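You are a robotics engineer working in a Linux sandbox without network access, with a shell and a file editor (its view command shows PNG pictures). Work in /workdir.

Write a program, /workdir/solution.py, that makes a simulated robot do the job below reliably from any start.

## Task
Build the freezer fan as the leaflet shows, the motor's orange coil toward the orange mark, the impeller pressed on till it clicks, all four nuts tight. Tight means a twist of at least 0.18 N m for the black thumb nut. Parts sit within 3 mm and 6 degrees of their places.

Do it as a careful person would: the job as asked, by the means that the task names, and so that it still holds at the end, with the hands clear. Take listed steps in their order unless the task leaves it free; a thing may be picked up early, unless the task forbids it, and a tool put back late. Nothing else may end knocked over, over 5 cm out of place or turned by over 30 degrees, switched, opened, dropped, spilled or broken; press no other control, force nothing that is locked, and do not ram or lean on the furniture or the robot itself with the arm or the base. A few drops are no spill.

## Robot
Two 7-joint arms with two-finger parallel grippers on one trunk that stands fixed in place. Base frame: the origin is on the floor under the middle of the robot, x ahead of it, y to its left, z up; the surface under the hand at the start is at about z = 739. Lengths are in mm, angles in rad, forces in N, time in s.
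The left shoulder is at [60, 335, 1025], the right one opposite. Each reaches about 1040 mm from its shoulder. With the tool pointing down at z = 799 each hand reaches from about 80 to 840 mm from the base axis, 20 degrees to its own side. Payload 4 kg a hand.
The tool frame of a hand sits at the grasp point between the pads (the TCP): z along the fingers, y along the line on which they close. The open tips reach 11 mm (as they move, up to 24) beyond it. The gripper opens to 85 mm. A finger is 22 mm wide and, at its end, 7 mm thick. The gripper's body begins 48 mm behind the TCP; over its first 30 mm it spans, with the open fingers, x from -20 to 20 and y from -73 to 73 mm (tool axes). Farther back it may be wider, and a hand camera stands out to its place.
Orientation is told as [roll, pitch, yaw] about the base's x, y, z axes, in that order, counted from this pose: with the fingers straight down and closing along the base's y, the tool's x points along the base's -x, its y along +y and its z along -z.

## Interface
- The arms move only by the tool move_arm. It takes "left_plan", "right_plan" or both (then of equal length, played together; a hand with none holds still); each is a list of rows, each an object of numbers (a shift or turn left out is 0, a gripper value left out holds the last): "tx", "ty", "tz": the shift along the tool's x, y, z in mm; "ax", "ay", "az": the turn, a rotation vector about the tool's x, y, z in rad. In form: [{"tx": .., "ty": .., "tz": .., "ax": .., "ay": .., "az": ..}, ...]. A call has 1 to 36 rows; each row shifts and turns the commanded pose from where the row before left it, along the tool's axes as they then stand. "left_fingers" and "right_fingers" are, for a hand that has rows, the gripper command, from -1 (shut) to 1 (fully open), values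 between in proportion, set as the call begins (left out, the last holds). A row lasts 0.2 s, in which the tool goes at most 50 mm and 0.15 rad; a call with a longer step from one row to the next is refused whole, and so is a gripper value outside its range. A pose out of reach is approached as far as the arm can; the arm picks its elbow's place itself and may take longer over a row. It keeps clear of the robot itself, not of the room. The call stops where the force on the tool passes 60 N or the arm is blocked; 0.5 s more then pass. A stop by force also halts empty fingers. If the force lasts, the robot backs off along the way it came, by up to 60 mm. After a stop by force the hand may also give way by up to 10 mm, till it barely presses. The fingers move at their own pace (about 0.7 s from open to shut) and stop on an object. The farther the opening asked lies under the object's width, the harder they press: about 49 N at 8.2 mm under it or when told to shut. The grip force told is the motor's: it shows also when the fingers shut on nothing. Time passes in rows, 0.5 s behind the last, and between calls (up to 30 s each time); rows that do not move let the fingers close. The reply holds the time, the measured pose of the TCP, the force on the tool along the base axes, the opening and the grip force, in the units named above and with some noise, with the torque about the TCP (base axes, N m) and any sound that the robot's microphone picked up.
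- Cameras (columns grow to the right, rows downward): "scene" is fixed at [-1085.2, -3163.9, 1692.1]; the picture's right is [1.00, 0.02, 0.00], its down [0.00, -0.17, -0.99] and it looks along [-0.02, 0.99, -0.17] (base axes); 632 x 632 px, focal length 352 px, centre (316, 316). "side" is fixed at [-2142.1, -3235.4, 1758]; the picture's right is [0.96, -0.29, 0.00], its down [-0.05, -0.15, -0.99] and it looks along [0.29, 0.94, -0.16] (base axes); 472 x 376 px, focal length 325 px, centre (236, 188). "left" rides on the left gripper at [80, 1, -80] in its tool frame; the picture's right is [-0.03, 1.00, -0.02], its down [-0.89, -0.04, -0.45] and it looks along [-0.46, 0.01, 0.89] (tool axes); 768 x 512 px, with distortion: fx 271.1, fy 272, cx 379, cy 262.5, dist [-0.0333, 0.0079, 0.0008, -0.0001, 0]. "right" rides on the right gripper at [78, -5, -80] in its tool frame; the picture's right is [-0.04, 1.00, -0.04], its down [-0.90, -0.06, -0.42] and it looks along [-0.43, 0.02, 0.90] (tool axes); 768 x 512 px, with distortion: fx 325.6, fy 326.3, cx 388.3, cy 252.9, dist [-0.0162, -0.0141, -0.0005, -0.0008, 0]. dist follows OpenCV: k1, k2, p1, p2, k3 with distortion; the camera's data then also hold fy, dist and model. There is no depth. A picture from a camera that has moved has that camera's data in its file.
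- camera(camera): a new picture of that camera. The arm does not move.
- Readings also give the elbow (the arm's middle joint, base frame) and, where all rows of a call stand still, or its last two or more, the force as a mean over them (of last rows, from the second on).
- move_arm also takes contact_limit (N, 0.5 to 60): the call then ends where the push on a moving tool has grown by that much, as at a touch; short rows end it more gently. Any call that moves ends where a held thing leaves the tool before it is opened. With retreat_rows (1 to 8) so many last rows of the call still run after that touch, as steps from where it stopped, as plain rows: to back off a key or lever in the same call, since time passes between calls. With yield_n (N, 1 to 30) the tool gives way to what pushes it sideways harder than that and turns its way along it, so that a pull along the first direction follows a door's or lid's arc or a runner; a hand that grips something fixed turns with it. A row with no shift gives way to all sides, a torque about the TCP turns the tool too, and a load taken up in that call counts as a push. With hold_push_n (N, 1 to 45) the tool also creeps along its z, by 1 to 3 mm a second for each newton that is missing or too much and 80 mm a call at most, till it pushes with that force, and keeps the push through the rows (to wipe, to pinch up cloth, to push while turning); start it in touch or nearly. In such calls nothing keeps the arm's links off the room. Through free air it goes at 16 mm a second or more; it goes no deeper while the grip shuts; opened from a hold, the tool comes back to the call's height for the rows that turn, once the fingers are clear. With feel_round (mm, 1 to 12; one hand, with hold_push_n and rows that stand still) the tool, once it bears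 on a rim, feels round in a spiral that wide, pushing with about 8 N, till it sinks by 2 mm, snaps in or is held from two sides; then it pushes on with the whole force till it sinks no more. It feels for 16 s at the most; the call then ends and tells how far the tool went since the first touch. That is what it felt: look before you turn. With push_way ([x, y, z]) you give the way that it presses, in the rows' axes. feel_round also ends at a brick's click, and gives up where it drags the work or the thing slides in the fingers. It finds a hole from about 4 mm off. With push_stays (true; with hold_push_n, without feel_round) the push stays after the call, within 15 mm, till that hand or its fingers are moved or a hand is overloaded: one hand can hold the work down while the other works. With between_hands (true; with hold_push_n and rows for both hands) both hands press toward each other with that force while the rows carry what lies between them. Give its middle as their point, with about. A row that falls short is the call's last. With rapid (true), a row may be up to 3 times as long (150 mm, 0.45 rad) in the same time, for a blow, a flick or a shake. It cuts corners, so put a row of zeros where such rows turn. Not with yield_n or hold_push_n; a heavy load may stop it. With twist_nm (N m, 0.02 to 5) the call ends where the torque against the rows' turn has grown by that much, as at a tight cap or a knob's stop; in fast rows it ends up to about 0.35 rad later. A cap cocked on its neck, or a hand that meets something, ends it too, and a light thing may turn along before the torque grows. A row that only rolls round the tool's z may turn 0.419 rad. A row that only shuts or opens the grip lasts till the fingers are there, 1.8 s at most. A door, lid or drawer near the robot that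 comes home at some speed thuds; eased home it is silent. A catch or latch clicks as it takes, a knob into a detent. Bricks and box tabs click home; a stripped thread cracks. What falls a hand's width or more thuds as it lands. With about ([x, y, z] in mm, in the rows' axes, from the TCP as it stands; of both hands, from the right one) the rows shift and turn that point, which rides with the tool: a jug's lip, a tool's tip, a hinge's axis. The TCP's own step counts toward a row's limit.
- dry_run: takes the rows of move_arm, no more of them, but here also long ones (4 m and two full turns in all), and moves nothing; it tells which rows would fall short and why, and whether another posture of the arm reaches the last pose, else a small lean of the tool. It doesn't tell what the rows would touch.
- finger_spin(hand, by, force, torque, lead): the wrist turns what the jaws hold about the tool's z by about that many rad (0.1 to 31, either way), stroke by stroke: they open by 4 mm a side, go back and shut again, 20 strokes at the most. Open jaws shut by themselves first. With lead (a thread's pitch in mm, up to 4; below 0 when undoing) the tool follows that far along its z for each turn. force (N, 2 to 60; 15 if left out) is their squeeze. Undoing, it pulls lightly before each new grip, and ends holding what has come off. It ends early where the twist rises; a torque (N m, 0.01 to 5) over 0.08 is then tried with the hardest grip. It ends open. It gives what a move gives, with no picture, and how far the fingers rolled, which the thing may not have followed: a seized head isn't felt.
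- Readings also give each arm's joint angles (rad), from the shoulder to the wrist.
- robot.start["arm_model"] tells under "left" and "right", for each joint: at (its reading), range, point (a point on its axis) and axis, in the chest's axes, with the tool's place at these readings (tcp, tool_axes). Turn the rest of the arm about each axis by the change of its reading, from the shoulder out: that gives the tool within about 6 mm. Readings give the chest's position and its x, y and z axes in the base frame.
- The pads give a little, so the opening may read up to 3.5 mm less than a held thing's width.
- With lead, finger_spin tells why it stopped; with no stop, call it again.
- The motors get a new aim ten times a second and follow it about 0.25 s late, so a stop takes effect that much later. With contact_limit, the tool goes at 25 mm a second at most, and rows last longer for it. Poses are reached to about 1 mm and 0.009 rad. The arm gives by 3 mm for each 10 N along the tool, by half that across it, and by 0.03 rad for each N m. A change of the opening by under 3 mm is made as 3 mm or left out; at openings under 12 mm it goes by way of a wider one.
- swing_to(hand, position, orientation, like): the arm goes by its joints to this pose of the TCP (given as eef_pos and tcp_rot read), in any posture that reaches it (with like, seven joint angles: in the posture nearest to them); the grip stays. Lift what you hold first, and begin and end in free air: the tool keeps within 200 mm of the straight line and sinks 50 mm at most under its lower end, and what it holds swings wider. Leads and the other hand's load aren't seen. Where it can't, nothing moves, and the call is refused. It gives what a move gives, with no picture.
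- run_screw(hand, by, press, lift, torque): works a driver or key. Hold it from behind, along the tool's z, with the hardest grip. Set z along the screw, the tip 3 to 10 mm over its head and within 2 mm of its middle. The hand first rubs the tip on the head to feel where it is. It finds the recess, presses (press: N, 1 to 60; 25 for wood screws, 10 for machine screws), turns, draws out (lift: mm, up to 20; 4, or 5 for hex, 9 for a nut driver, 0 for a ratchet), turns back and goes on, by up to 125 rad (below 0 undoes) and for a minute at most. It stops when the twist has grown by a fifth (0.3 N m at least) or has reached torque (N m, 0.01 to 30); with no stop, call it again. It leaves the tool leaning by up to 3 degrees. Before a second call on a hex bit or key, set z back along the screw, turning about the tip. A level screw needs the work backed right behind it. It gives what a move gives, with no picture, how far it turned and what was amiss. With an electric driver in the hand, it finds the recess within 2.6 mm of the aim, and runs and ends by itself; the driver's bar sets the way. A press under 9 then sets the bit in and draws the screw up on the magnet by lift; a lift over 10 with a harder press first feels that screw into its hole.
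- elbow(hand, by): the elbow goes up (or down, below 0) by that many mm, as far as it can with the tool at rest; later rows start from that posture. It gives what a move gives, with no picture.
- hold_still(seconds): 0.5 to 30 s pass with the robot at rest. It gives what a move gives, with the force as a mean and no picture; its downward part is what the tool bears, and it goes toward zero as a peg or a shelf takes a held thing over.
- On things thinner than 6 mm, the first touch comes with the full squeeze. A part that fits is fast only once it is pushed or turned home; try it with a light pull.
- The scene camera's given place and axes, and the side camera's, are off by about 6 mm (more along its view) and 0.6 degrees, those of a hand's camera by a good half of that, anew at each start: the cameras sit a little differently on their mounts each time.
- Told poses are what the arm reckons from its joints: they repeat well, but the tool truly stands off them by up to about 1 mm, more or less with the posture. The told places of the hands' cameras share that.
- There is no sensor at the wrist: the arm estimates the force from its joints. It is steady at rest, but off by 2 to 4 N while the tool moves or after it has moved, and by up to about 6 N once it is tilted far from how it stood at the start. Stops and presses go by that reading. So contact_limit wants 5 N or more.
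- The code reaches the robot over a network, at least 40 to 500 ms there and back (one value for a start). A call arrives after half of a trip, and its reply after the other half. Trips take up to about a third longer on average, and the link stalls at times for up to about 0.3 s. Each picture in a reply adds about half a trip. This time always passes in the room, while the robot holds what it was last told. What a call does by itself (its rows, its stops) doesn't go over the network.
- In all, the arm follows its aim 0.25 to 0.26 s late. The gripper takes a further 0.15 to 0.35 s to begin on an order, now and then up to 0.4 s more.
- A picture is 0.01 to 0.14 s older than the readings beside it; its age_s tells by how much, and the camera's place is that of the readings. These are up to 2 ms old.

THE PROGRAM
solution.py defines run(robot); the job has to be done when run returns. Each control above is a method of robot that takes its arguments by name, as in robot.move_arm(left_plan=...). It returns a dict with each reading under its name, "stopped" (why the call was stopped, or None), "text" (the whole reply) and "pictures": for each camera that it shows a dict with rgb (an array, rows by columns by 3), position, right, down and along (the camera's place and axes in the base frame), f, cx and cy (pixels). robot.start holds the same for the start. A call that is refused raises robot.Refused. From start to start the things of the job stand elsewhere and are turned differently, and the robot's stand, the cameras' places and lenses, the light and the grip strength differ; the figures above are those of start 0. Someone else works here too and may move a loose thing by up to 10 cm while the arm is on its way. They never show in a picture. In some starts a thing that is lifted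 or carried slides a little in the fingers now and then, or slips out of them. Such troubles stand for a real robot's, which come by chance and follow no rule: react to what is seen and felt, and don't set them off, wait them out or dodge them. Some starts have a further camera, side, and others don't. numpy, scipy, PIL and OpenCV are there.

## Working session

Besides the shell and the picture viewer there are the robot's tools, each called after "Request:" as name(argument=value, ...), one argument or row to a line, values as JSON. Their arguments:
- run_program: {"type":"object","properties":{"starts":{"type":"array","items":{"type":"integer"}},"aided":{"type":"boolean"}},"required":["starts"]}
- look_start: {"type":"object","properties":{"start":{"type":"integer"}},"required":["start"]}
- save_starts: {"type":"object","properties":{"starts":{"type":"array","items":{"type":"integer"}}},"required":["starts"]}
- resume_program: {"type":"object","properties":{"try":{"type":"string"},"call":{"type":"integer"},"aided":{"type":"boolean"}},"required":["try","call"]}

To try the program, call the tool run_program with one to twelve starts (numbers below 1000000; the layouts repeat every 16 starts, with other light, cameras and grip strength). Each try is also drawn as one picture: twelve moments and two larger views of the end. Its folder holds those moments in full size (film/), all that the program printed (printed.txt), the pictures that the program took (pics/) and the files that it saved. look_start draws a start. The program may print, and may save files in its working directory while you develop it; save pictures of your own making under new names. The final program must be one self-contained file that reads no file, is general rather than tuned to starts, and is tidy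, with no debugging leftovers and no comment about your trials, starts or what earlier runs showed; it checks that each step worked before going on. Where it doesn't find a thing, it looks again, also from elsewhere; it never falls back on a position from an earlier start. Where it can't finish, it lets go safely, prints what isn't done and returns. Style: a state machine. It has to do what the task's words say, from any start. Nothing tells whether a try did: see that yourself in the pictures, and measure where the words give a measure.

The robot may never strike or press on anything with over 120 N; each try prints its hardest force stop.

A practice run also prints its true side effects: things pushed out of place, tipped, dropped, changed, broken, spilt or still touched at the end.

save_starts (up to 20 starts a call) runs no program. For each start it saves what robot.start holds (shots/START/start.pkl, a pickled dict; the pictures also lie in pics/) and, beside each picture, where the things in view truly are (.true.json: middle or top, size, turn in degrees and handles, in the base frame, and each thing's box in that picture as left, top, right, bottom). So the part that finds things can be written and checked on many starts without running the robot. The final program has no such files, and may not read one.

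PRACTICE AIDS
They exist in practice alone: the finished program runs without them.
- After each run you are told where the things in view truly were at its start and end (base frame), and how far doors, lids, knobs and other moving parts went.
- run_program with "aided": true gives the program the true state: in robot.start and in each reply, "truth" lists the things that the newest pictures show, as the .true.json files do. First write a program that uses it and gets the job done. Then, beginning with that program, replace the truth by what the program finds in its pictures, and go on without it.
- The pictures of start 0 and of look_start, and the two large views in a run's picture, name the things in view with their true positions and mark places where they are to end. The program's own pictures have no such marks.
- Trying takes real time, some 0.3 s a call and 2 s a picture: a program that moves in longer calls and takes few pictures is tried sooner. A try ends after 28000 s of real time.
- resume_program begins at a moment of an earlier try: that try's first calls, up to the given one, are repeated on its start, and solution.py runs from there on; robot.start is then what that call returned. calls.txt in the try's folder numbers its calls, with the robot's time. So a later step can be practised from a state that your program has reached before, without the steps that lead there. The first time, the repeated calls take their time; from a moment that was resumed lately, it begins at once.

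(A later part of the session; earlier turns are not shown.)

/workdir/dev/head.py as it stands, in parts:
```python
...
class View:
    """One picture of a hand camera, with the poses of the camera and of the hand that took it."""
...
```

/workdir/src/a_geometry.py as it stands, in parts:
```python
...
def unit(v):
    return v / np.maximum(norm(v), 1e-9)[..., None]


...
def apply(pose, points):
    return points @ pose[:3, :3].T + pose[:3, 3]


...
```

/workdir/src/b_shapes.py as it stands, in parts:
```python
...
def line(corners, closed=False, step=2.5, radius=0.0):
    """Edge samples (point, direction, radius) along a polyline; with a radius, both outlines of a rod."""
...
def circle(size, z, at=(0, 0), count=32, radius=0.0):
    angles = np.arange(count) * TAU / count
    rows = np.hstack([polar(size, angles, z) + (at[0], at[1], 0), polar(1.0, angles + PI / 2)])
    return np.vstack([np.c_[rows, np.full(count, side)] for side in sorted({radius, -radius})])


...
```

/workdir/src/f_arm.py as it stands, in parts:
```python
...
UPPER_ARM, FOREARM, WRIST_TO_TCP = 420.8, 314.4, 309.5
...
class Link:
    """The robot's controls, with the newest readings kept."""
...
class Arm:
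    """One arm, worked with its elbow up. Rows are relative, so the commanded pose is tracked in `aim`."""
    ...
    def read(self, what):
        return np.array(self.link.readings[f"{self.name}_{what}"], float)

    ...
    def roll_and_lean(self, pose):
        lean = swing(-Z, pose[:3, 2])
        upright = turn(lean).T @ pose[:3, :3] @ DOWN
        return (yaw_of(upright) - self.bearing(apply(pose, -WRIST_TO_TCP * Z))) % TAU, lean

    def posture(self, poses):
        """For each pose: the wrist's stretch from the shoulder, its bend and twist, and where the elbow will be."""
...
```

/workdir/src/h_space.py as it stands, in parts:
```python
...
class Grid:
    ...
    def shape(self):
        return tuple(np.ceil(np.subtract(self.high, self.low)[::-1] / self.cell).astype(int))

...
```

Request:
run_program(
  starts=[2,3,4,5,8,12,13,15],
  aided=true,
)

```text
start 2: the program ran to its end; ended at 379 s after 178 calls; force stops 0; side effects: none; picture: runs/011_start2/film.png
truly, at the start (base frame, mm): fan base plate middle [687.0, 88.0, 788.0], turned 8.0 degrees; motor cushion middle [482.0, 279.0, 749.0], turned -85.0 degrees; fan motor middle [532.0, 481.0, 774.0], turned -123.0 degrees; drip ring middle [579.0, 410.0, 747.0], turned -33.0 degrees; fan shroud middle [621.0, 263.0, 760.0], turned -27.0 degrees; fan guard middle [683.0, -150.0, 750.0], turned 161.0 degrees; fan spacer middle [586.0, 464.0, 766.0], turned -134.0 degrees; fan spacer middle [479.0, 486.0, 766.0], turned -176.0 degrees; fan spacer middle [718.0, 412.0, 766.0], turned 142.0 degrees; fan spacer middle [685.0, 469.0, 766.0], turned -80.0 degrees; fan impeller middle [541.0, -132.0, 756.0], turned -70.0 degrees; black thumb nut middle [635.0, -275.0, 749.0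], turned -35.0 degrees; black thumb nut middle [466.0, -286.0, 749.0], turned 172.0 degrees; black thumb nut middle [468.0, -201.0, 749.0], turned -7.0 degrees; black thumb nut middle [642.0, -340.0, 749.0], turned 6.0 degrees; fan motor board middle [578.0, 370.0, 738.0], turned -85.0 degrees
truly, at the end (base frame, mm): fan base plate middle [687.0, 88.0, 788.0], turned 8.0 degrees; fan motor middle [532.0, 481.0, 774.0], turned -123.0 degrees; drip ring middle [579.0, 410.0, 747.0], turned -33.0 degrees; fan shroud middle [621.0, 263.0, 760.0], turned -27.0 degrees; fan guard middle [683.0, -150.0, 750.0], turned 161.0 degrees; fan spacer middle [586.0, 464.0, 766.0], turned -134.0 degrees; fan spacer middle [479.0, 486.0, 766.0], turned -176.0 degrees; fan spacer middle [718.0, 412.0, 766.0], turned 142.0 degrees; fan spacer middle [685.0, 469.0, 766.0], turned -80.0 degrees; fan impeller middle [541.0, -132.0, 756.0], turned -70.0 degrees; black thumb nut middle [466.0, -286.0, 749.0], turned 172.0 degrees; black thumb nut middle [468.0, -201.0, 749.0], turned -7.0 degrees; cleaning cupboard first door middle [153.0, 662.0, 947.0], turned to 0.0 degrees (shut 0.0, open 95.0); fan motor board middle [578.0, 370.0, 738.0], turned -85.0 degrees
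truly, parts that move: cleaning cupboard first door turns from 0 (shut) to 95 (open) degrees: 0 at the start, 0 to 0 on the way, 0 at the end
[[0.02, -0.16, 0.04, 1.96, 0.0, 1.35, 1.59], [0.08, 0.08, 0.1, 1.73, -0.01, 1.33, 1.6]]
15 84

start 3: the program crashed; ended at 67 s after 30 calls; force stops 0; side effects: none; picture: runs/011_start3/film.png
truly, at the start (base frame, mm): fan base plate middle [655.0, -25.0, 785.0], turned -172.0 degrees; motor cushion middle [468.0, 156.0, 747.0], turned -90.0 degrees; fan motor middle [439.0, 248.0, 772.0], turned -92.0 degrees; drip ring middle [401.0, -397.0, 745.0], turned 46.0 degrees; fan shroud middle [727.0, 295.0, 758.0], turned 117.0 degrees; fan guard middle [623.0, -285.0, 748.0], turned 148.0 degrees; fan spacer middle [523.0, 183.0, 764.0], turned 78.0 degrees; fan spacer middle [437.0, 354.0, 764.0], turned 82.0 degrees; fan spacer middle [517.0, 309.0, 764.0], turned 32.0 degrees; fan spacer middle [699.0, 385.0, 764.0], turned -82.0 degrees; fan impeller middle [502.0, -213.0, 754.0], turned 150.0 degrees; black thumb nut middle [490.0, -288.0, 748.0], turned 20.0 degrees; black thumb nut middle [508.0, 256.0, 748.0], turned -1.0 degrees; black thumb nut middle [483.0, -407.0, 748.0], turned 70.0 degrees; black thumb nut middle [597.0, -447.0, 748.0], turned -54.0 degrees; fan motor board middle [570.0, 246.0, 736.0], turned -90.0 degrees
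truly, at the end (base frame, mm): fan base plate middle [655.0, -25.0, 785.0], turned -172.0 degrees; motor cushion middle [468.0, 156.0, 747.0], turned -90.0 degrees; fan motor middle [439.0, 248.0, 772.0], turned -92.0 degrees; drip ring middle [401.0, -397.0, 745.0], turned 46.0 degrees; fan shroud middle [727.0, 295.0, 758.0], turned 117.0 degrees; fan guard middle [623.0, -285.0, 748.0], turned 148.0 degrees; fan spacer middle [523.0, 183.0, 764.0], turned 78.0 degrees; fan spacer middle [437.0, 354.0, 764.0], turned 82.0 degrees; fan spacer middle [517.0, 309.0, 764.0], turned 32.0 degrees; fan spacer middle [699.0, 385.0, 764.0], turned -82.0 degrees; fan impeller middle [502.0, -213.0, 754.0], turned 150.0 degrees; black thumb nut middle [490.0, -288.0, 748.0], turned 20.0 degrees; black thumb nut middle [508.0, 256.0, 748.0], turned -1.0 degrees; black thumb nut middle [483.0, -407.0, 748.0], turned 70.0 degrees; cleaning cupboard first door middle [176.0, 588.0, 946.0], turned to 0.0 degrees (shut 0.0, open 95.0); fan guard board middle [570.0, -301.0, 736.0], turned -101.0 degrees
truly, parts that move: cleaning cupboard first door turns from 0 (shut) to 95 (open) degrees: 0 at the start, 0 to 0 on the way, 0 at the end
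[[-0.02, -0.16, 0.0, 1.96, 0.0, 1.34, 1.6], [-0.07, 0.09, -0.05, 1.72, 0.0, 1.34, 1.59]]
Traceback (most recent call last):
  File "solution.py", line 735, in run
    lf=[t for t in T.values() if 'leaflet' in t['name']][0]
       ~~~~~~~~~~~~~~~~~~~~~~~~~~~~~~~~~~~~~~~~~~~~~~~~~^^^
IndexError: list index out of range

start 4: the program crashed; ended at 57 s after 30 calls; force stops 0; side effects: none; picture: runs/011_start4/film.png
truly, at the start (base frame, mm): fan base plate middle [676.0, -96.0, 802.0], turned -100.0 degrees; motor cushion middle [542.0, 124.0, 764.0], turned -91.0 degrees; fan motor middle [579.0, 229.0, 789.0], turned 22.0 degrees; drip ring middle [579.0, 338.0, 762.0], turned 63.0 degrees; fan shroud middle [687.0, 119.0, 775.0], turned -68.0 degrees; fan guard middle [727.0, -280.0, 765.0], turned -116.0 degrees; fan spacer middle [503.0, 264.0, 781.0], turned -14.0 degrees; fan spacer middle [778.0, 254.0, 781.0], turned 122.0 degrees; fan spacer middle [831.0, 129.0, 757.0], turned 80.0 degrees; fan spacer middle [681.0, 271.0, 781.0], turned 129.0 degrees; fan impeller middle [552.0, -289.0, 771.0], turned 58.0 degrees; black thumb nut middle [548.0, -368.0, 764.0], turned -109.0 degrees; black thumb nut middle [509.0, -397.0, 764.0], turned -176.0 degrees; black thumb nut middle [649.0, -437.0, 764.0], turned -78.0 degrees; black thumb nut middle [753.0, -464.0, 764.0], turned 91.0 degrees; cleaning cupboard first door middle [223.0, 509.0, 962.0], turned to 0.0 degrees (shut 0.0, open 95.0)
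truly, at the end (base frame, mm): fan base plate middle [676.0, -96.0, 802.0], turned -100.0 degrees; motor cushion middle [542.0, 124.0, 764.0], turned -91.0 degrees; fan motor middle [579.0, 229.0, 789.0], turned 22.0 degrees; drip ring middle [579.0, 338.0, 762.0], turned 63.0 degrees; fan shroud middle [687.0, 119.0, 775.0], turned -68.0 degrees; fan guard middle [727.0, -280.0, 765.0], turned -116.0 degrees; fan spacer middle [503.0, 264.0, 781.0], turned -14.0 degrees; fan spacer middle [778.0, 254.0, 781.0], turned 122.0 degrees; fan spacer middle [681.0, 271.0, 781.0], turned 129.0 degrees; fan impeller middle [552.0, -289.0, 771.0], turned 58.0 degrees; black thumb nut middle [548.0, -368.0, 764.0], turned -109.0 degrees; black thumb nut middle [509.0, -397.0, 764.0], turned -176.0 degrees; cleaning cupboard first door middle [223.0, 509.0, 962.0], turned to 0.0 degrees (shut 0.0, open 95.0)
truly, parts that move: cleaning cupboard first door turns from 0 (shut) to 95 (open) degrees: 0 at the start, 0 to 0 on the way, 0 at the end
[[-0.03, -0.16, -0.01, 1.96, 0.0, 1.35, 1.59], [0.06, 0.08, 0.09, 1.73, -0.01, 1.33, 1.6]]
Traceback (most recent call last):
  File "solution.py", line 735, in run
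    lf=[t for t in T.values() if 'leaflet' in t['name']][0]
       ~~~~~~~~~~~~~~~~~~~~~~~~~~~~~~~~~~~~~~~~~~~~~~~~~^^^
IndexError: list index out of range

start 5: the program ran to its end; ended at 357 s after 177 calls; force stops 0; side effects: none; picture: runs/011_start5/film.png
truly, at the start (base frame, mm): fan base plate middle [577.0, 32.0, 784.0], turned 81.0 degrees; motor cushion middle [401.0, 258.0, 747.0], turned -96.0 degrees; fan motor middle [376.0, 389.0, 771.0], turned -143.0 degrees; drip ring middle [428.0, 425.0, 745.0], turned -101.0 degrees; fan shroud middle [520.0, 273.0, 757.0], turned 64.0 degrees; fan guard middle [608.0, -228.0, 748.0], turned 131.0 degrees; fan spacer middle [571.0, 372.0, 763.0], turned -113.0 degrees; fan spacer middle [646.0, 210.0, 763.0], turned -117.0 degrees; fan spacer middle [671.0, 365.0, 763.0], turned 129.0 degrees; fan spacer middle [473.0, 430.0, 763.0], turned -154.0 degrees; fan impeller middle [464.0, -162.0, 754.0], turned -43.0 degrees; black thumb nut middle [502.0, -258.0, 747.0], turned 52.0 degrees; black thumb nut middle [364.0, -295.0, 747.0], turned -130.0 degrees; black thumb nut middle [610.0, -357.0, 747.0], turned 158.0 degrees; black thumb nut middle [410.0, -240.0, 747.0], turned -147.0 degrees; fan motor board middle [514.0, 328.0, 735.0], turned -96.0 degrees
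truly, at the end (base frame, mm): fan base plate middle [577.0, 32.0, 784.0], turned 81.0 degrees; motor cushion middle [401.0, 258.0, 747.0], turned -96.0 degrees; fan motor middle [376.0, 389.0, 771.0], turned -143.0 degrees; fan shroud middle [520.0, 273.0, 757.0], turned 64.0 degrees; fan guard middle [608.0, -228.0, 748.0], turned 131.0 degrees; fan spacer middle [571.0, 372.0, 763.0], turned -113.0 degrees; fan spacer middle [646.0, 210.0, 763.0], turned -117.0 degrees; fan spacer middle [671.0, 365.0, 763.0], turned 129.0 degrees; fan impeller middle [493.0, -167.0, 754.0], turned -42.0 degrees; black thumb nut middle [502.0, -258.0, 747.0], turned 52.0 degrees; black thumb nut middle [364.0, -295.0, 747.0], turned -130.0 degrees; black thumb nut middle [610.0, -357.0, 747.0], turned 158.0 degrees; black thumb nut middle [410.0, -240.0, 747.0], turned -147.0 degrees; cleaning cupboard first door middle [85.0, 602.0, 945.0], turned to 0.0 degrees (shut 0.0, open 95.0); fan motor board middle [514.0, 328.0, 735.0], turned -96.0 degrees; fan guard board middle [540.0, -238.0, 735.0], turned -108.0 degrees
truly, parts that move: cleaning cupboard first door turns from 0 (shut) to 95 (open) degrees: 0 at the start, 0 to 0 on the way, 0 at the end
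[[-0.01, -0.16, 0.02, 1.96, 0.0, 1.34, 1.59], [0.05, 0.08, 0.08, 1.73, -0.01, 1.34, 1.6]]
15 84

start 8: the program crashed; ended at 57 s after 30 calls; force stops 0; side effects: none; picture: runs/011_start8/film.png
truly, at the start (base frame, mm): fan base plate middle [722.0, -82.0, 785.0], turned -53.0 degrees; motor cushion middle [592.0, 139.0, 746.0], turned -91.0 degrees; fan motor middle [606.0, 214.0, 771.0], turned -119.0 degrees; drip ring middle [599.0, 342.0, 744.0], turned -31.0 degrees; fan shroud middle [728.0, 188.0, 757.0], turned 92.0 degrees; fan guard middle [708.0, -314.0, 747.0], turned 163.0 degrees; fan spacer middle [854.0, 196.0, 763.0], turned 118.0 degrees; fan spacer middle [676.0, 317.0, 763.0], turned 38.0 degrees; fan spacer middle [826.0, 291.0, 763.0], turned 27.0 degrees; fan spacer middle [562.0, 278.0, 763.0], turned -89.0 degrees; fan impeller middle [575.0, -258.0, 753.0], turned -17.0 degrees; black thumb nut middle [522.0, -391.0, 747.0], turned 44.0 degrees; black thumb nut middle [512.0, -445.0, 747.0], turned 147.0 degrees; black thumb nut middle [486.0, -374.0, 747.0], turned 38.0 degrees; black thumb nut middle [667.0, -459.0, 747.0], turned -120.0 degrees; cleaning cupboard first door middle [315.0, 558.0, 945.0], turned to 0.0 degrees (shut 0.0, open 95.0)
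truly, at the end (base frame, mm): fan base plate middle [722.0, -82.0, 785.0], turned -53.0 degrees; motor cushion middle [592.0, 139.0, 746.0], turned -91.0 degrees; fan motor middle [606.0, 214.0, 771.0], turned -119.0 degrees; drip ring middle [599.0, 342.0, 744.0], turned -31.0 degrees; fan shroud middle [728.0, 188.0, 757.0], turned 92.0 degrees; fan guard middle [708.0, -314.0, 747.0], turned 163.0 degrees; fan spacer middle [854.0, 196.0, 763.0], turned 118.0 degrees; fan spacer middle [676.0, 317.0, 763.0], turned 38.0 degrees; fan spacer middle [826.0, 291.0, 763.0], turned 27.0 degrees; fan spacer middle [562.0, 278.0, 763.0], turned -89.0 degrees; fan impeller middle [575.0, -258.0, 753.0], turned -17.0 degrees; black thumb nut middle [522.0, -391.0, 747.0], turned 44.0 degrees; black thumb nut middle [512.0, -445.0, 747.0], turned 147.0 degrees; black thumb nut middle [486.0, -374.0, 747.0], turned 38.0 degrees; cleaning cupboard first door middle [315.0, 558.0, 945.0], turned to 0.0 degrees (shut 0.0, open 95.0)
truly, parts that move: cleaning cupboard first door turns from 0 (shut) to 95 (open) degrees: 0 at the start, 0 to 0 on the way, 0 at the end
[[-0.03, -0.16, 0.0, 1.96, 0.0, 1.34, 1.6], [-0.06, 0.08, -0.04, 1.73, -0.0, 1.33, 1.59]]
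Traceback (most recent call last):
  File "solution.py", line 735, in run
    lf=[t for t in T.values() if 'leaflet' in t['name']][0]
       ~~~~~~~~~~~~~~~~~~~~~~~~~~~~~~~~~~~~~~~~~~~~~~~~~^^^
IndexError: list index out of range

start 12: the program ran to its end; ended at 330 s after 178 calls; force stops 0; side effects: none; picture: runs/011_start12/film.png
truly, at the start (base frame, mm): fan base plate middle [564.0, -30.0, 787.0], turned -107.0 degrees; motor cushion middle [457.0, 209.0, 746.0], turned -91.0 degrees; fan motor middle [462.0, 288.0, 772.0], turned 146.0 degrees; drip ring middle [575.0, 423.0, 744.0], turned 15.0 degrees; fan shroud middle [603.0, 234.0, 757.0], turned 158.0 degrees; fan guard middle [585.0, -237.0, 747.0], turned 54.0 degrees; fan spacer middle [614.0, 429.0, 764.0], turned -43.0 degrees; fan spacer middle [424.0, 335.0, 764.0], turned -102.0 degrees; fan spacer middle [694.0, 389.0, 764.0], turned -89.0 degrees; fan spacer middle [465.0, 386.0, 764.0], turned 51.0 degrees; fan impeller middle [439.0, -199.0, 754.0], turned -161.0 degrees; black thumb nut middle [415.0, -332.0, 747.0], turned -49.0 degrees; black thumb nut middle [513.0, -405.0, 747.0], turned 164.0 degrees; black thumb nut middle [375.0, -280.0, 747.0], turned -137.0 degrees; black thumb nut middle [353.0, -346.0, 747.0], turned 67.0 degrees; fan guard board middle [516.0, -280.0, 735.0], turned -105.0 degrees
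truly, at the end (base frame, mm): fan base plate middle [564.0, -30.0, 787.0], turned -107.0 degrees; motor cushion middle [457.0, 209.0, 746.0], turned -91.0 degrees; fan motor middle [462.0, 288.0, 772.0], turned 146.0 degrees; drip ring middle [575.0, 423.0, 744.0], turned 15.0 degrees; fan shroud middle [603.0, 234.0, 757.0], turned 158.0 degrees; fan guard middle [585.0, -237.0, 747.0], turned 54.0 degrees; fan spacer middle [614.0, 429.0, 764.0], turned -43.0 degrees; fan spacer middle [424.0, 335.0, 764.0], turned -102.0 degrees; fan spacer middle [694.0, 389.0, 764.0], turned -89.0 degrees; fan spacer middle [465.0, 386.0, 764.0], turned 51.0 degrees; fan impeller middle [439.0, -199.0, 754.0], turned -161.0 degrees; black thumb nut middle [415.0, -332.0, 747.0], turned -49.0 degrees; black thumb nut middle [513.0, -405.0, 747.0], turned 164.0 degrees; black thumb nut middle [375.0, -280.0, 747.0], turned -137.0 degrees; black thumb nut middle [353.0, -346.0, 747.0], turned 67.0 degrees; cleaning cupboard first door middle [144.0, 624.0, 945.0], turned to 0.0 degrees (shut 0.0, open 95.0)
truly, parts that move: cleaning cupboard first door turns from 0 (shut) to 95 (open) degrees: 0 at the start, 0 to 0 on the way, 0 at the end
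[[0.01, -0.16, 0.03, 1.96, 0.01, 1.34, 1.59], [-0.03, 0.08, -0.01, 1.73, 0.0, 1.33, 1.59]]
15 84

start 13: the program ran to its end; ended at 302 s after 177 calls; force stops 0; side effects: none; picture: runs/011_start13/film.png
truly, at the start (base frame, mm): fan base plate middle [528.0, 39.0, 800.0], turned 0.0 degrees; motor cushion middle [347.0, 336.0, 759.0], turned -4.0 degrees; fan motor middle [420.0, 332.0, 785.0], turned -89.0 degrees; drip ring middle [590.0, -301.0, 757.0], turned -157.0 degrees; fan shroud middle [594.0, 340.0, 771.0], turned -118.0 degrees; fan guard middle [574.0, -162.0, 760.0], turned -14.0 degrees; fan spacer middle [460.0, 286.0, 777.0], turned 63.0 degrees; fan spacer middle [379.0, 451.0, 777.0], turned 18.0 degrees; fan spacer middle [430.0, 381.0, 777.0], turned -153.0 degrees; fan spacer middle [621.0, 222.0, 777.0], turned 10.0 degrees; fan impeller middle [404.0, -176.0, 767.0], turned -136.0 degrees; black thumb nut middle [489.0, -268.0, 760.0], turned -144.0 degrees; black thumb nut middle [540.0, -315.0, 760.0], turned -160.0 degrees; black thumb nut middle [637.0, 446.0, 760.0], turned -110.0 degrees; black thumb nut middle [467.0, -358.0, 760.0], turned -19.0 degrees; fan motor board middle [489.0, 336.0, 748.0], turned -91.0 degrees
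truly, at the end (base frame, mm): fan base plate middle [528.0, 39.0, 800.0], turned 0.0 degrees; fan motor middle [420.0, 332.0, 785.0], turned -89.0 degrees; drip ring middle [590.0, -301.0, 757.0], turned -157.0 degrees; fan shroud middle [594.0, 340.0, 771.0], turned -118.0 degrees; fan guard middle [574.0, -162.0, 760.0], turned -14.0 degrees; fan spacer middle [460.0, 286.0, 777.0], turned 63.0 degrees; fan spacer middle [379.0, 451.0, 777.0], turned 18.0 degrees; fan spacer middle [621.0, 222.0, 777.0], turned 10.0 degrees; fan impeller middle [405.0, -212.0, 767.0], turned -136.0 degrees; black thumb nut middle [489.0, -268.0, 760.0], turned -144.0 degrees; black thumb nut middle [540.0, -315.0, 760.0], turned -160.0 degrees; black thumb nut middle [637.0, 446.0, 760.0], turned -110.0 degrees; black thumb nut middle [467.0, -358.0, 760.0], turned -19.0 degrees; fan motor board middle [489.0, 336.0, 748.0], turned -91.0 degrees; fan guard board middle [502.0, -224.0, 748.0], turned -85.0 degrees; cleaning cupboard first door middle [58.0, 612.0, 957.0], turned to 0.0 degrees (shut 0.0, open 95.0)
truly, parts that move: cleaning cupboard first door turns from 0 (shut) to 95 (open) degrees: 0 at the start, 0 to 0 on the way, 0 at the end
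[[-0.04, -0.16, -0.01, 1.96, -0.0, 1.35, 1.61], [-0.08, 0.09, -0.06, 1.72, 0.0, 1.33, 1.59]]
15 84

start 15: the program ran to its end; ended at 312 s after 177 calls; force stops 0; side effects: none; picture: runs/011_start15/film.png
truly, at the start (base frame, mm): fan base plate middle [584.0, 9.0, 797.0], turned 134.0 degrees; motor cushion middle [434.0, 348.0, 757.0], turned -161.0 degrees; fan motor middle [367.0, 334.0, 783.0], turned -160.0 degrees; drip ring middle [389.0, 430.0, 755.0], turned 22.0 degrees; fan shroud middle [633.0, 261.0, 768.0], turned -176.0 degrees; fan guard middle [620.0, -263.0, 758.0], turned 14.0 degrees; fan spacer middle [437.0, 257.0, 775.0], turned -129.0 degrees; fan spacer middle [472.0, 207.0, 775.0], turned -73.0 degrees; fan spacer middle [529.0, 370.0, 775.0], turned -2.0 degrees; fan spacer middle [450.0, 147.0, 750.0], turned -7.0 degrees; fan impeller middle [456.0, -255.0, 764.0], turned 68.0 degrees; black thumb nut middle [501.0, -425.0, 758.0], turned -113.0 degrees; black thumb nut middle [435.0, -366.0, 758.0], turned 61.0 degrees; black thumb nut middle [427.0, -394.0, 758.0], turned -62.0 degrees; black thumb nut middle [694.0, -381.0, 758.0], turned -159.0 degrees; fan motor board middle [494.0, 311.0, 745.0], turned -91.0 degrees
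truly, at the end (base frame, mm): fan base plate middle [584.0, 9.0, 797.0], turned 134.0 degrees; motor cushion middle [434.0, 348.0, 757.0], turned -161.0 degrees; fan motor middle [367.0, 334.0, 783.0], turned -160.0 degrees; drip ring middle [389.0, 430.0, 755.0], turned 22.0 degrees; fan shroud middle [633.0, 261.0, 768.0], turned -176.0 degrees; fan guard middle [620.0, -263.0, 758.0], turned 14.0 degrees; fan spacer middle [437.0, 257.0, 775.0], turned -129.0 degrees; fan spacer middle [472.0, 207.0, 775.0], turned -73.0 degrees; fan spacer middle [529.0, 370.0, 775.0], turned -2.0 degrees; fan spacer middle [450.0, 147.0, 750.0], turned -7.0 degrees; fan impeller middle [456.0, -255.0, 764.0], turned 68.0 degrees; black thumb nut middle [501.0, -425.0, 758.0], turned -113.0 degrees; black thumb nut middle [435.0, -366.0, 758.0], turned 61.0 degrees; black thumb nut middle [427.0, -394.0, 758.0], turned -62.0 degrees; cleaning cupboard first door middle [42.0, 562.0, 954.0], turned to 0.0 degrees (shut 0.0, open 95.0); fan motor board middle [494.0, 311.0, 745.0], turned -91.0 degrees
truly, parts that move: cleaning cupboard first door turns from 0 (shut) to 95 (open) degrees: 0 at the start, 0 to 0 on the way, 0 at the end
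[[-0.02, -0.16, -0.0, 1.96, 0.0, 1.34, 1.59], [-0.08, 0.09, -0.07, 1.72, 0.01, 1.34, 1.58]]
15 84
```

```bash
ls /workdir/runs
```

```text
002_start0
003_start0
005_start0
006_start0
007_start0
008_start0
009_start0
010_start0
011_start12
011_start13
011_start15
011_start2
011_start3
011_start4
011_start5
011_start8
```

```bash
cd /workdir && cat > dev/data.py <<'EOF'
import glob,json,pickle,os,time,sys
from PIL import Image
exec(compile(''.join(open(f).read() for f in sorted(glob.glob('/workdir/src/*.py'))),'SRC','exec'))
np.set_printoptions(precision=2,suppress=True,linewidth=200)
KEYS={'plate':'base plate','cushion':'cushion','fan motor':'motor','ring':'drip ring','impeller':'impeller','spacer':'spacer','shroud':'shroud','fan guard':'guard','nut':'nut'}
def kind(t):
    for k,v in KEYS.items():
        if t['name'].endswith(k): return v
def load(d):
    META,T=pickle.load(open(f'{d}/meta.pkl','rb'))
    fs=[f for f in sorted(glob.glob(f'{d}/pics/*.png')) if not os.path.basename(f).startswith('000')]
    V=[]
    for m,f in zip(META,fs):
        assert m['hand'] in f
        c=json.load(open(f[:-4]+'.json')); c['rgb']=np.array(Image.open(f).convert('RGB'))
        v=View(c,m['pose'],m['tool'],m['opening']); v.meta=m; v.tag=m['tag']; v.hand=m['hand']; v.file=f; V.append(v)
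    return V,T
FULL=[d for d in sorted(glob.glob('/workdir/runs/01[12]_start*')) if len(glob.glob(d+'/pics/*.png'))>60]
def save(ims,cols,out='/tmp/m.jpg'):
    h=max(i.shape[0] for i in ims); w=max(i.shape[1] for i in ims); W=np.zeros((h*-(-len(ims)//cols),w*cols,3),np.uint8)
    for k,i in enumerate(ims): W[h*(k//cols):h*(k//cols)+i.shape[0],w*(k%cols):w*(k%cols)+i.shape[1]]=i if i.ndim==3 else i[...,None]
    Image.fromarray(W).save(out,quality=90)
EOF
cat > /tmp/t.py <<'EOF'
exec(open('/workdir/dev/data.py').read())
ims=[];rows=[]
class R: start=pickle.load(open('/workdir/shots/0/start.pkl','rb'))
L=Link(R); A={n:Arm(L,n) for n in('left','right')}
for d in sorted(glob.glob('/workdir/runs/011*')):
    V,T=load(d)
    for i in(3,9): ims.append(cv2.resize(V[i].rgb,None,fx=.5,fy=.5,interpolation=cv2.INTER_AREA))
    print(d[-8:],V[0].focal,V[6].focal,time.ctime(os.path.getmtime(V[0].file))[11:19],time.ctime(os.path.getmtime(V[-1].file))[11:19],[(t['centre'],t['yaw']) for t in T if 'leaflet' in t['name']],[t.get('pivot') for t in T if 'first door' in t['name']])
    for v in V:
        s,b,tw,e=A[v.hand].posture(v.tool); rows.append([tw,b,s,*(v.meta['elbow']-e),v.meta['q'][6]])
rows=np.array(rows)
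for lo in np.arange(-2.8,2.8,.4):
    m=rows[(rows[:,0]>=lo)&(rows[:,0]<lo+.4)]
    if len(m): print('%.1f'%lo,len(m),'dy',np.percentile(m[:,4],[0,50,100]),'q7',np.percentile(m[:,6],[0,50,100]))
save(ims,4)
EOF
python3 /tmp/t.py
```

```text
_start12 [298.  298.9] [236.6 237. ] 00:00:00 00:00:00 [([859.0, 93.0, 864.0], -102.0)] [[329.0, 601.0, -9.0]]
_start13 [269.8 269.4] [233.8 234.4] 00:00:00 00:00:00 [([864.0, 119.0, 876.0], -77.0)] [[245.0, 609.0, 4.0]]
_start15 [277.2 277.7] [243.5 243.3] 00:00:00 00:00:00 [([859.0, -10.0, 873.0], -84.0)] [[229.0, 566.0, 0.0]]
1_start2 [263.2 262.9] [254.3 254. ] 00:00:00 00:00:00 [([945.0, 120.0, 866.0], -100.0)] [[339.0, 657.0, -7.0]]
1_start3 [237.3 237.5] [263.1 263. ] 00:00:00 00:00:00 [] [[361.0, 564.0, -8.0]]
1_start4 [333.4 332.7] [234.3 234.6] 00:00:00 00:00:00 [] [[409.0, 496.0, 8.0]]
1_start5 [240.4 239.5] [263.7 264.1] 00:00:00 00:00:00 [([871.0, 49.0, 863.0], -86.0)] [[272.0, 594.0, -9.0]]
1_start8 [251.4 251.9] [226.5 225.9] 00:00:00 00:00:00 [] [[500.0, 527.0, -9.0]]
-2.8 12 dy [-135.67  -82.53  -15.83] q7 [-2.06 -1.65 -1.25]
-2.4 34 dy [-177.25  -71.87   10.81] q7 [-2.25 -2.1   2.14]
-2.0 24 dy [-120.73  -46.17   98.19] q7 [-1.76  1.6   1.95]
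-1.6 28 dy [-75.15 -23.11 122.46] q7 [-1.5   0.12  1.69]
-1.2 34 dy [-53.58  22.38  80.07] q7 [-0.91  0.19  1.19]
-0.8 28 dy [-61.25  19.62 104.86] q7 [-0.65  0.29  0.95]
-0.4 67 dy [-75.36  27.11  75.97] q7 [-0.27  0.14  0.78]
-0.0 68 dy [-102.23  -22.23   48.22] q7 [-0.28  0.14  0.56]
0.4 31 dy [-124.54  -50.98   39.04] q7 [-0.67 -0.16  1.15]
0.8 28 dy [-173.22  -28.52   28.19] q7 [-0.98 -0.41  1.09]
1.2 30 dy [-115.46    6.74   40.8 ] q7 [-1.55  1.05  1.54]
1.6 16 dy [-45.22  34.56  85.07] q7 [-1.74  0.36  1.84]
2.0 37 dy [-25.99  97.93 183.45] q7 [-2.28 -1.96  2.31]
2.4 19 dy [-10.03  66.28 157.99] q7 [-2.03 -1.62 -0.95]
```

View /tmp/m.jpg

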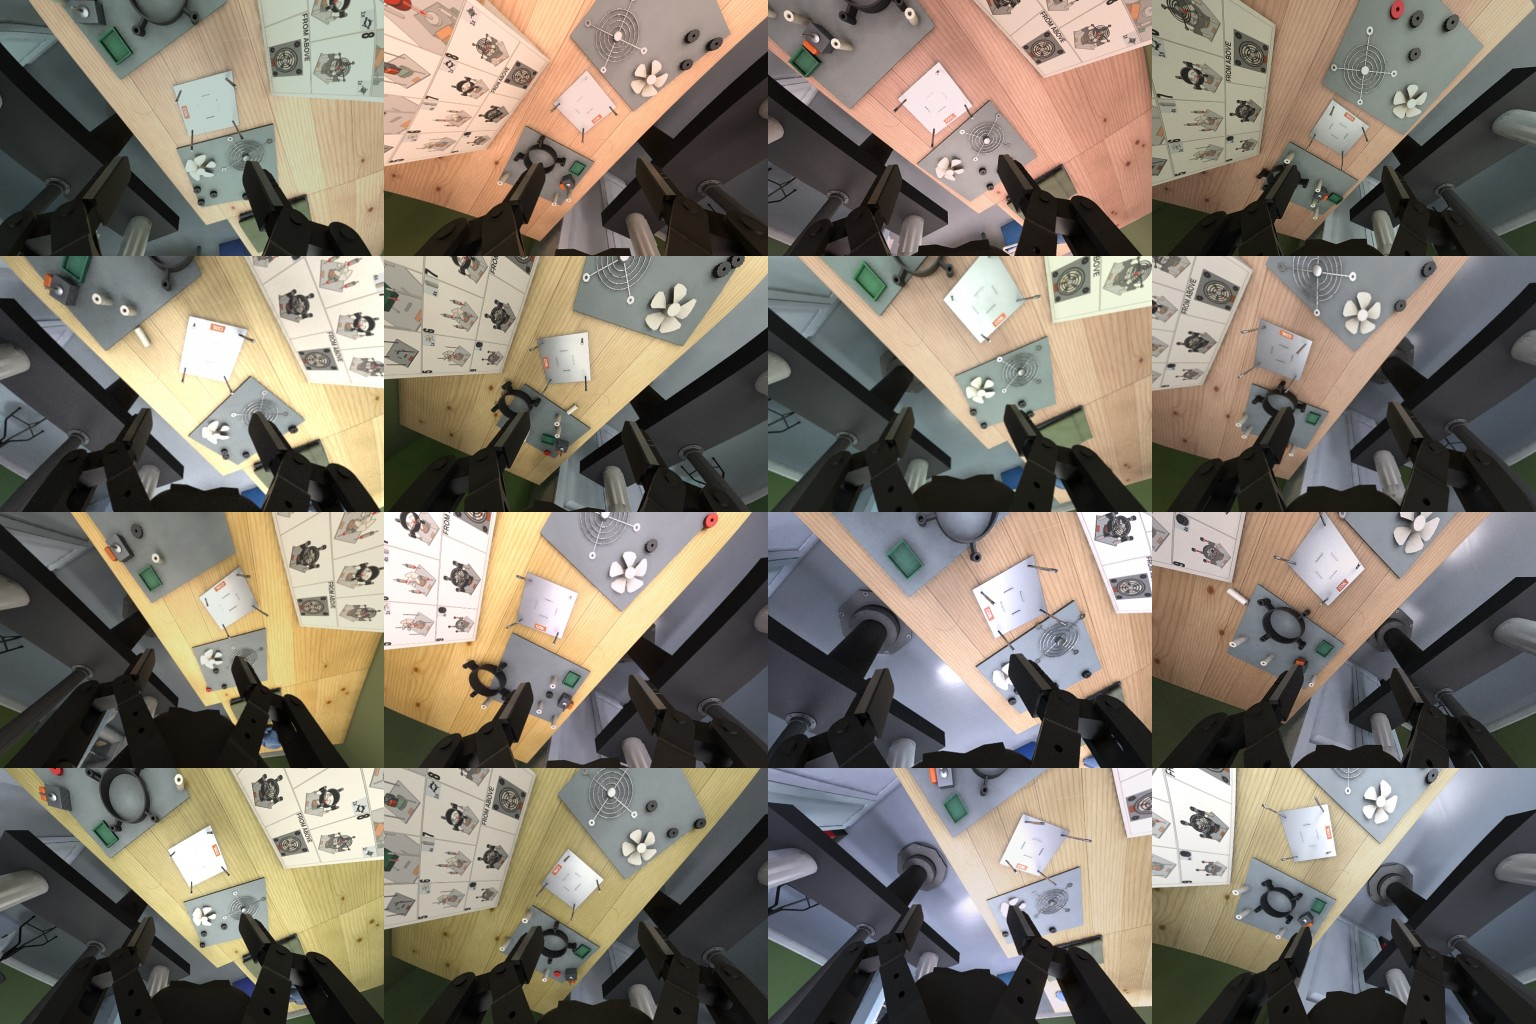

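```bash
cd /workdir && cat > /tmp/t.py <<'EOF'
exec(open('/workdir/dev/data.py').read())
class R: start=pickle.load(open('/workdir/shots/0/start.pkl','rb'))
L=Link(R); A={n:Arm(L,n) for n in('left','right')}
im=np.full((420,1300,3),255,np.uint8)
for k in(0,1): cv2.line(im,(k*650,210),(k*650+640,210),(0,0,0)); cv2.line(im,(k*650+320,0),(k*650+320,420),(0,0,0))
for d in FULL:
    META,T=pickle.load(open(d+'/meta.pkl','rb')); last={}
    for m in META:
        a=A[m['hand']]; s,b,tw,e=a.posture(m['tool']); out=unit(apply(m['tool'],-Z*WRIST_TO_TCP)-a.shoulder); lf=unit(np.cross(Z,out)); up=np.cross(out,lf); E=m['elbow']-a.shoulder
        sw=np.arctan2(E@lf,E@up); p=(int((a.name=='right')*650+320+100*tw),int(210-200*sw))
        dd=tw-last.get(a.name,tw); last[a.name]=tw
        cv2.circle(im,p,3,(255,0,0) if dd>.5 else (0,0,255) if dd<-.5 else (0,160,0),-1)
    print(d[-7:],'max left elbow y',max((m['elbow'][1],m['elbow'][0]) for m in META if m['hand']=='left'),'min right',min((m['elbow'][1],m['elbow'][0]) for m in META if m['hand']=='right'))
for m in META[12:34]: print(np.round(A[m['hand']].posture(m['tool'])[:3],2),m['q'],m['elbow'],A[m['hand']].roll_and_lean(m['tool'])[1][:2])
save([im],1)
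EOF
python3 /tmp/t.py
```

```text
start12 max left elbow y (np.float64(393.1), np.float64(285.9)) min right (np.float64(-377.0), np.float64(286.9))
start13 max left elbow y (np.float64(392.8), np.float64(284.1)) min right (np.float64(-419.0), np.float64(292.9))
start15 max left elbow y (np.float64(390.9), np.float64(286.0)) min right (np.float64(-403.9), np.float64(428.1))
_start2 max left elbow y (np.float64(392.0), np.float64(285.1)) min right (np.float64(-375.0), np.float64(287.1))
_start5 max left elbow y (np.float64(409.0), np.float64(357.0)) min right (np.float64(-375.9), np.float64(286.1))
[467.     1.01  -0.36] [ 0.11  0.35  0.35  1.8  -0.13  1.02  0.51] [ 206.1  320.3 1419. ] [0. 0.]
[619.03   1.28  -0.37] [ 0.04  0.72  0.29  1.16 -0.2   1.3   0.51] [ 336.9  325.1 1341. ] [-0.  0.]
[680.54   1.26  -0.42] [-0.07  0.9   0.24  0.79 -0.3   1.28  0.52] [ 391.2  358.9 1284. ] [-0.07 -0.21]
[681.63   1.24  -0.02] [ 0.24  0.91  0.29  0.79 -0.3   1.26  0.14] [ 384.   256.1 1283. ] [-0.07 -0.21]
[628.1   1.3   0. ] [ 0.38  0.74  0.33  1.12 -0.22  1.31  0.15] [ 327.1  231.  1334.9] [ 0.   -0.01]
[481.18   1.03   0.  ] [ 0.53  0.37  0.29  1.75 -0.12  1.03  0.14] [ 197.   256.8 1416. ] [ 0. -0.]
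[565.99   1.17   0.37] [ 0.83  0.57  0.26  1.42 -0.15  1.17 -0.23] [ 217.9  164.9 1377.9] [0. 0.]
[695.35   1.53   0.37] [ 0.59  0.94  0.28  0.7  -0.23  1.53 -0.27] [ 347.   145.8 1271.1] [0. 0.]
[683.96   1.17   0.59] [ 0.78  0.97  0.45  0.79 -0.03  1.13 -0.4 ] [ 312.9   91.  1260.7] [ 0.13 -0.43]
[643.81   1.29   0.38] [ 0.64  0.83  0.29  1.04 -0.22  1.3  -0.24] [ 313.1  148.7 1308.1] [ 0. -0.]
[431.55   0.36   1.89] [ 1.    0.48  0.57  1.94 -0.45  0.36 -1.12] [ 172.9  166.  1396. ] [-0.14 -0.43]
[673.45   1.51  -2.27] [ 0.55  0.95 -0.34  0.85  0.43  1.54  2.14] [ 354.   156.  1269.9] [ 0.22 -0.  ]
[640.16   1.29  -0.26] [0.75 0.83 0.11 1.06 0.14 1.27 0.32] [ 290.9  122.8 1308.9] [ 0.18 -0.12]
[461.55   0.5   -0.86] [ 0.18  0.51 -0.23  1.81 -0.28  0.47  0.68] [ 261.9  298.  1392.9] [-0.36 -0.27]
[537.06   1.03  -1.1 ] [-0.24  0.82 -0.43  1.51 -0.52  0.88  0.88] [ 357.  409. 1313.] [-0.71  0.  ]
[330.48   0.55  -0.41] [-0.17  0.34  0.05  2.25 -0.04  0.56  0.47] [ 197.   358.9 1421.9] [-0.  0.]
[356.28   0.59   2.38] [ 0.47  0.47  0.83  2.19 -0.55  0.69 -1.77] [ 237.9  248.  1397. ] [ 0. -0.]
[360.47   0.75  -1.75] [ 0.08  0.51 -0.27  2.15  0.79  0.83  1.62] [ 263.  319. 1393.] [0.45 0.  ]
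[364.9    0.54  -1.6 ] [-0.09  0.5  -0.33  2.13  0.3   0.56  1.32] [ 256.9  353.9 1395.9] [0. 0.]
[339.06   0.51  -0.06] [ 0.    0.45  0.03  2.23 -0.49  0.52  0.1 ] [ 244.1  335.1 1402.9] [-0.22  0.  ]
[304.4    0.27   2.57] [ 0.93  0.47  0.69  2.36 -0.64  0.28 -1.33] [ 182.1  179.1 1398. ] [ 0.06 -0.21]
[447.58   0.87   0.51] [ 0.18  0.65  0.47  1.87 -0.21  0.89 -0.16] [ 313.   288.9 1359.1] [0.07 0.21]
```

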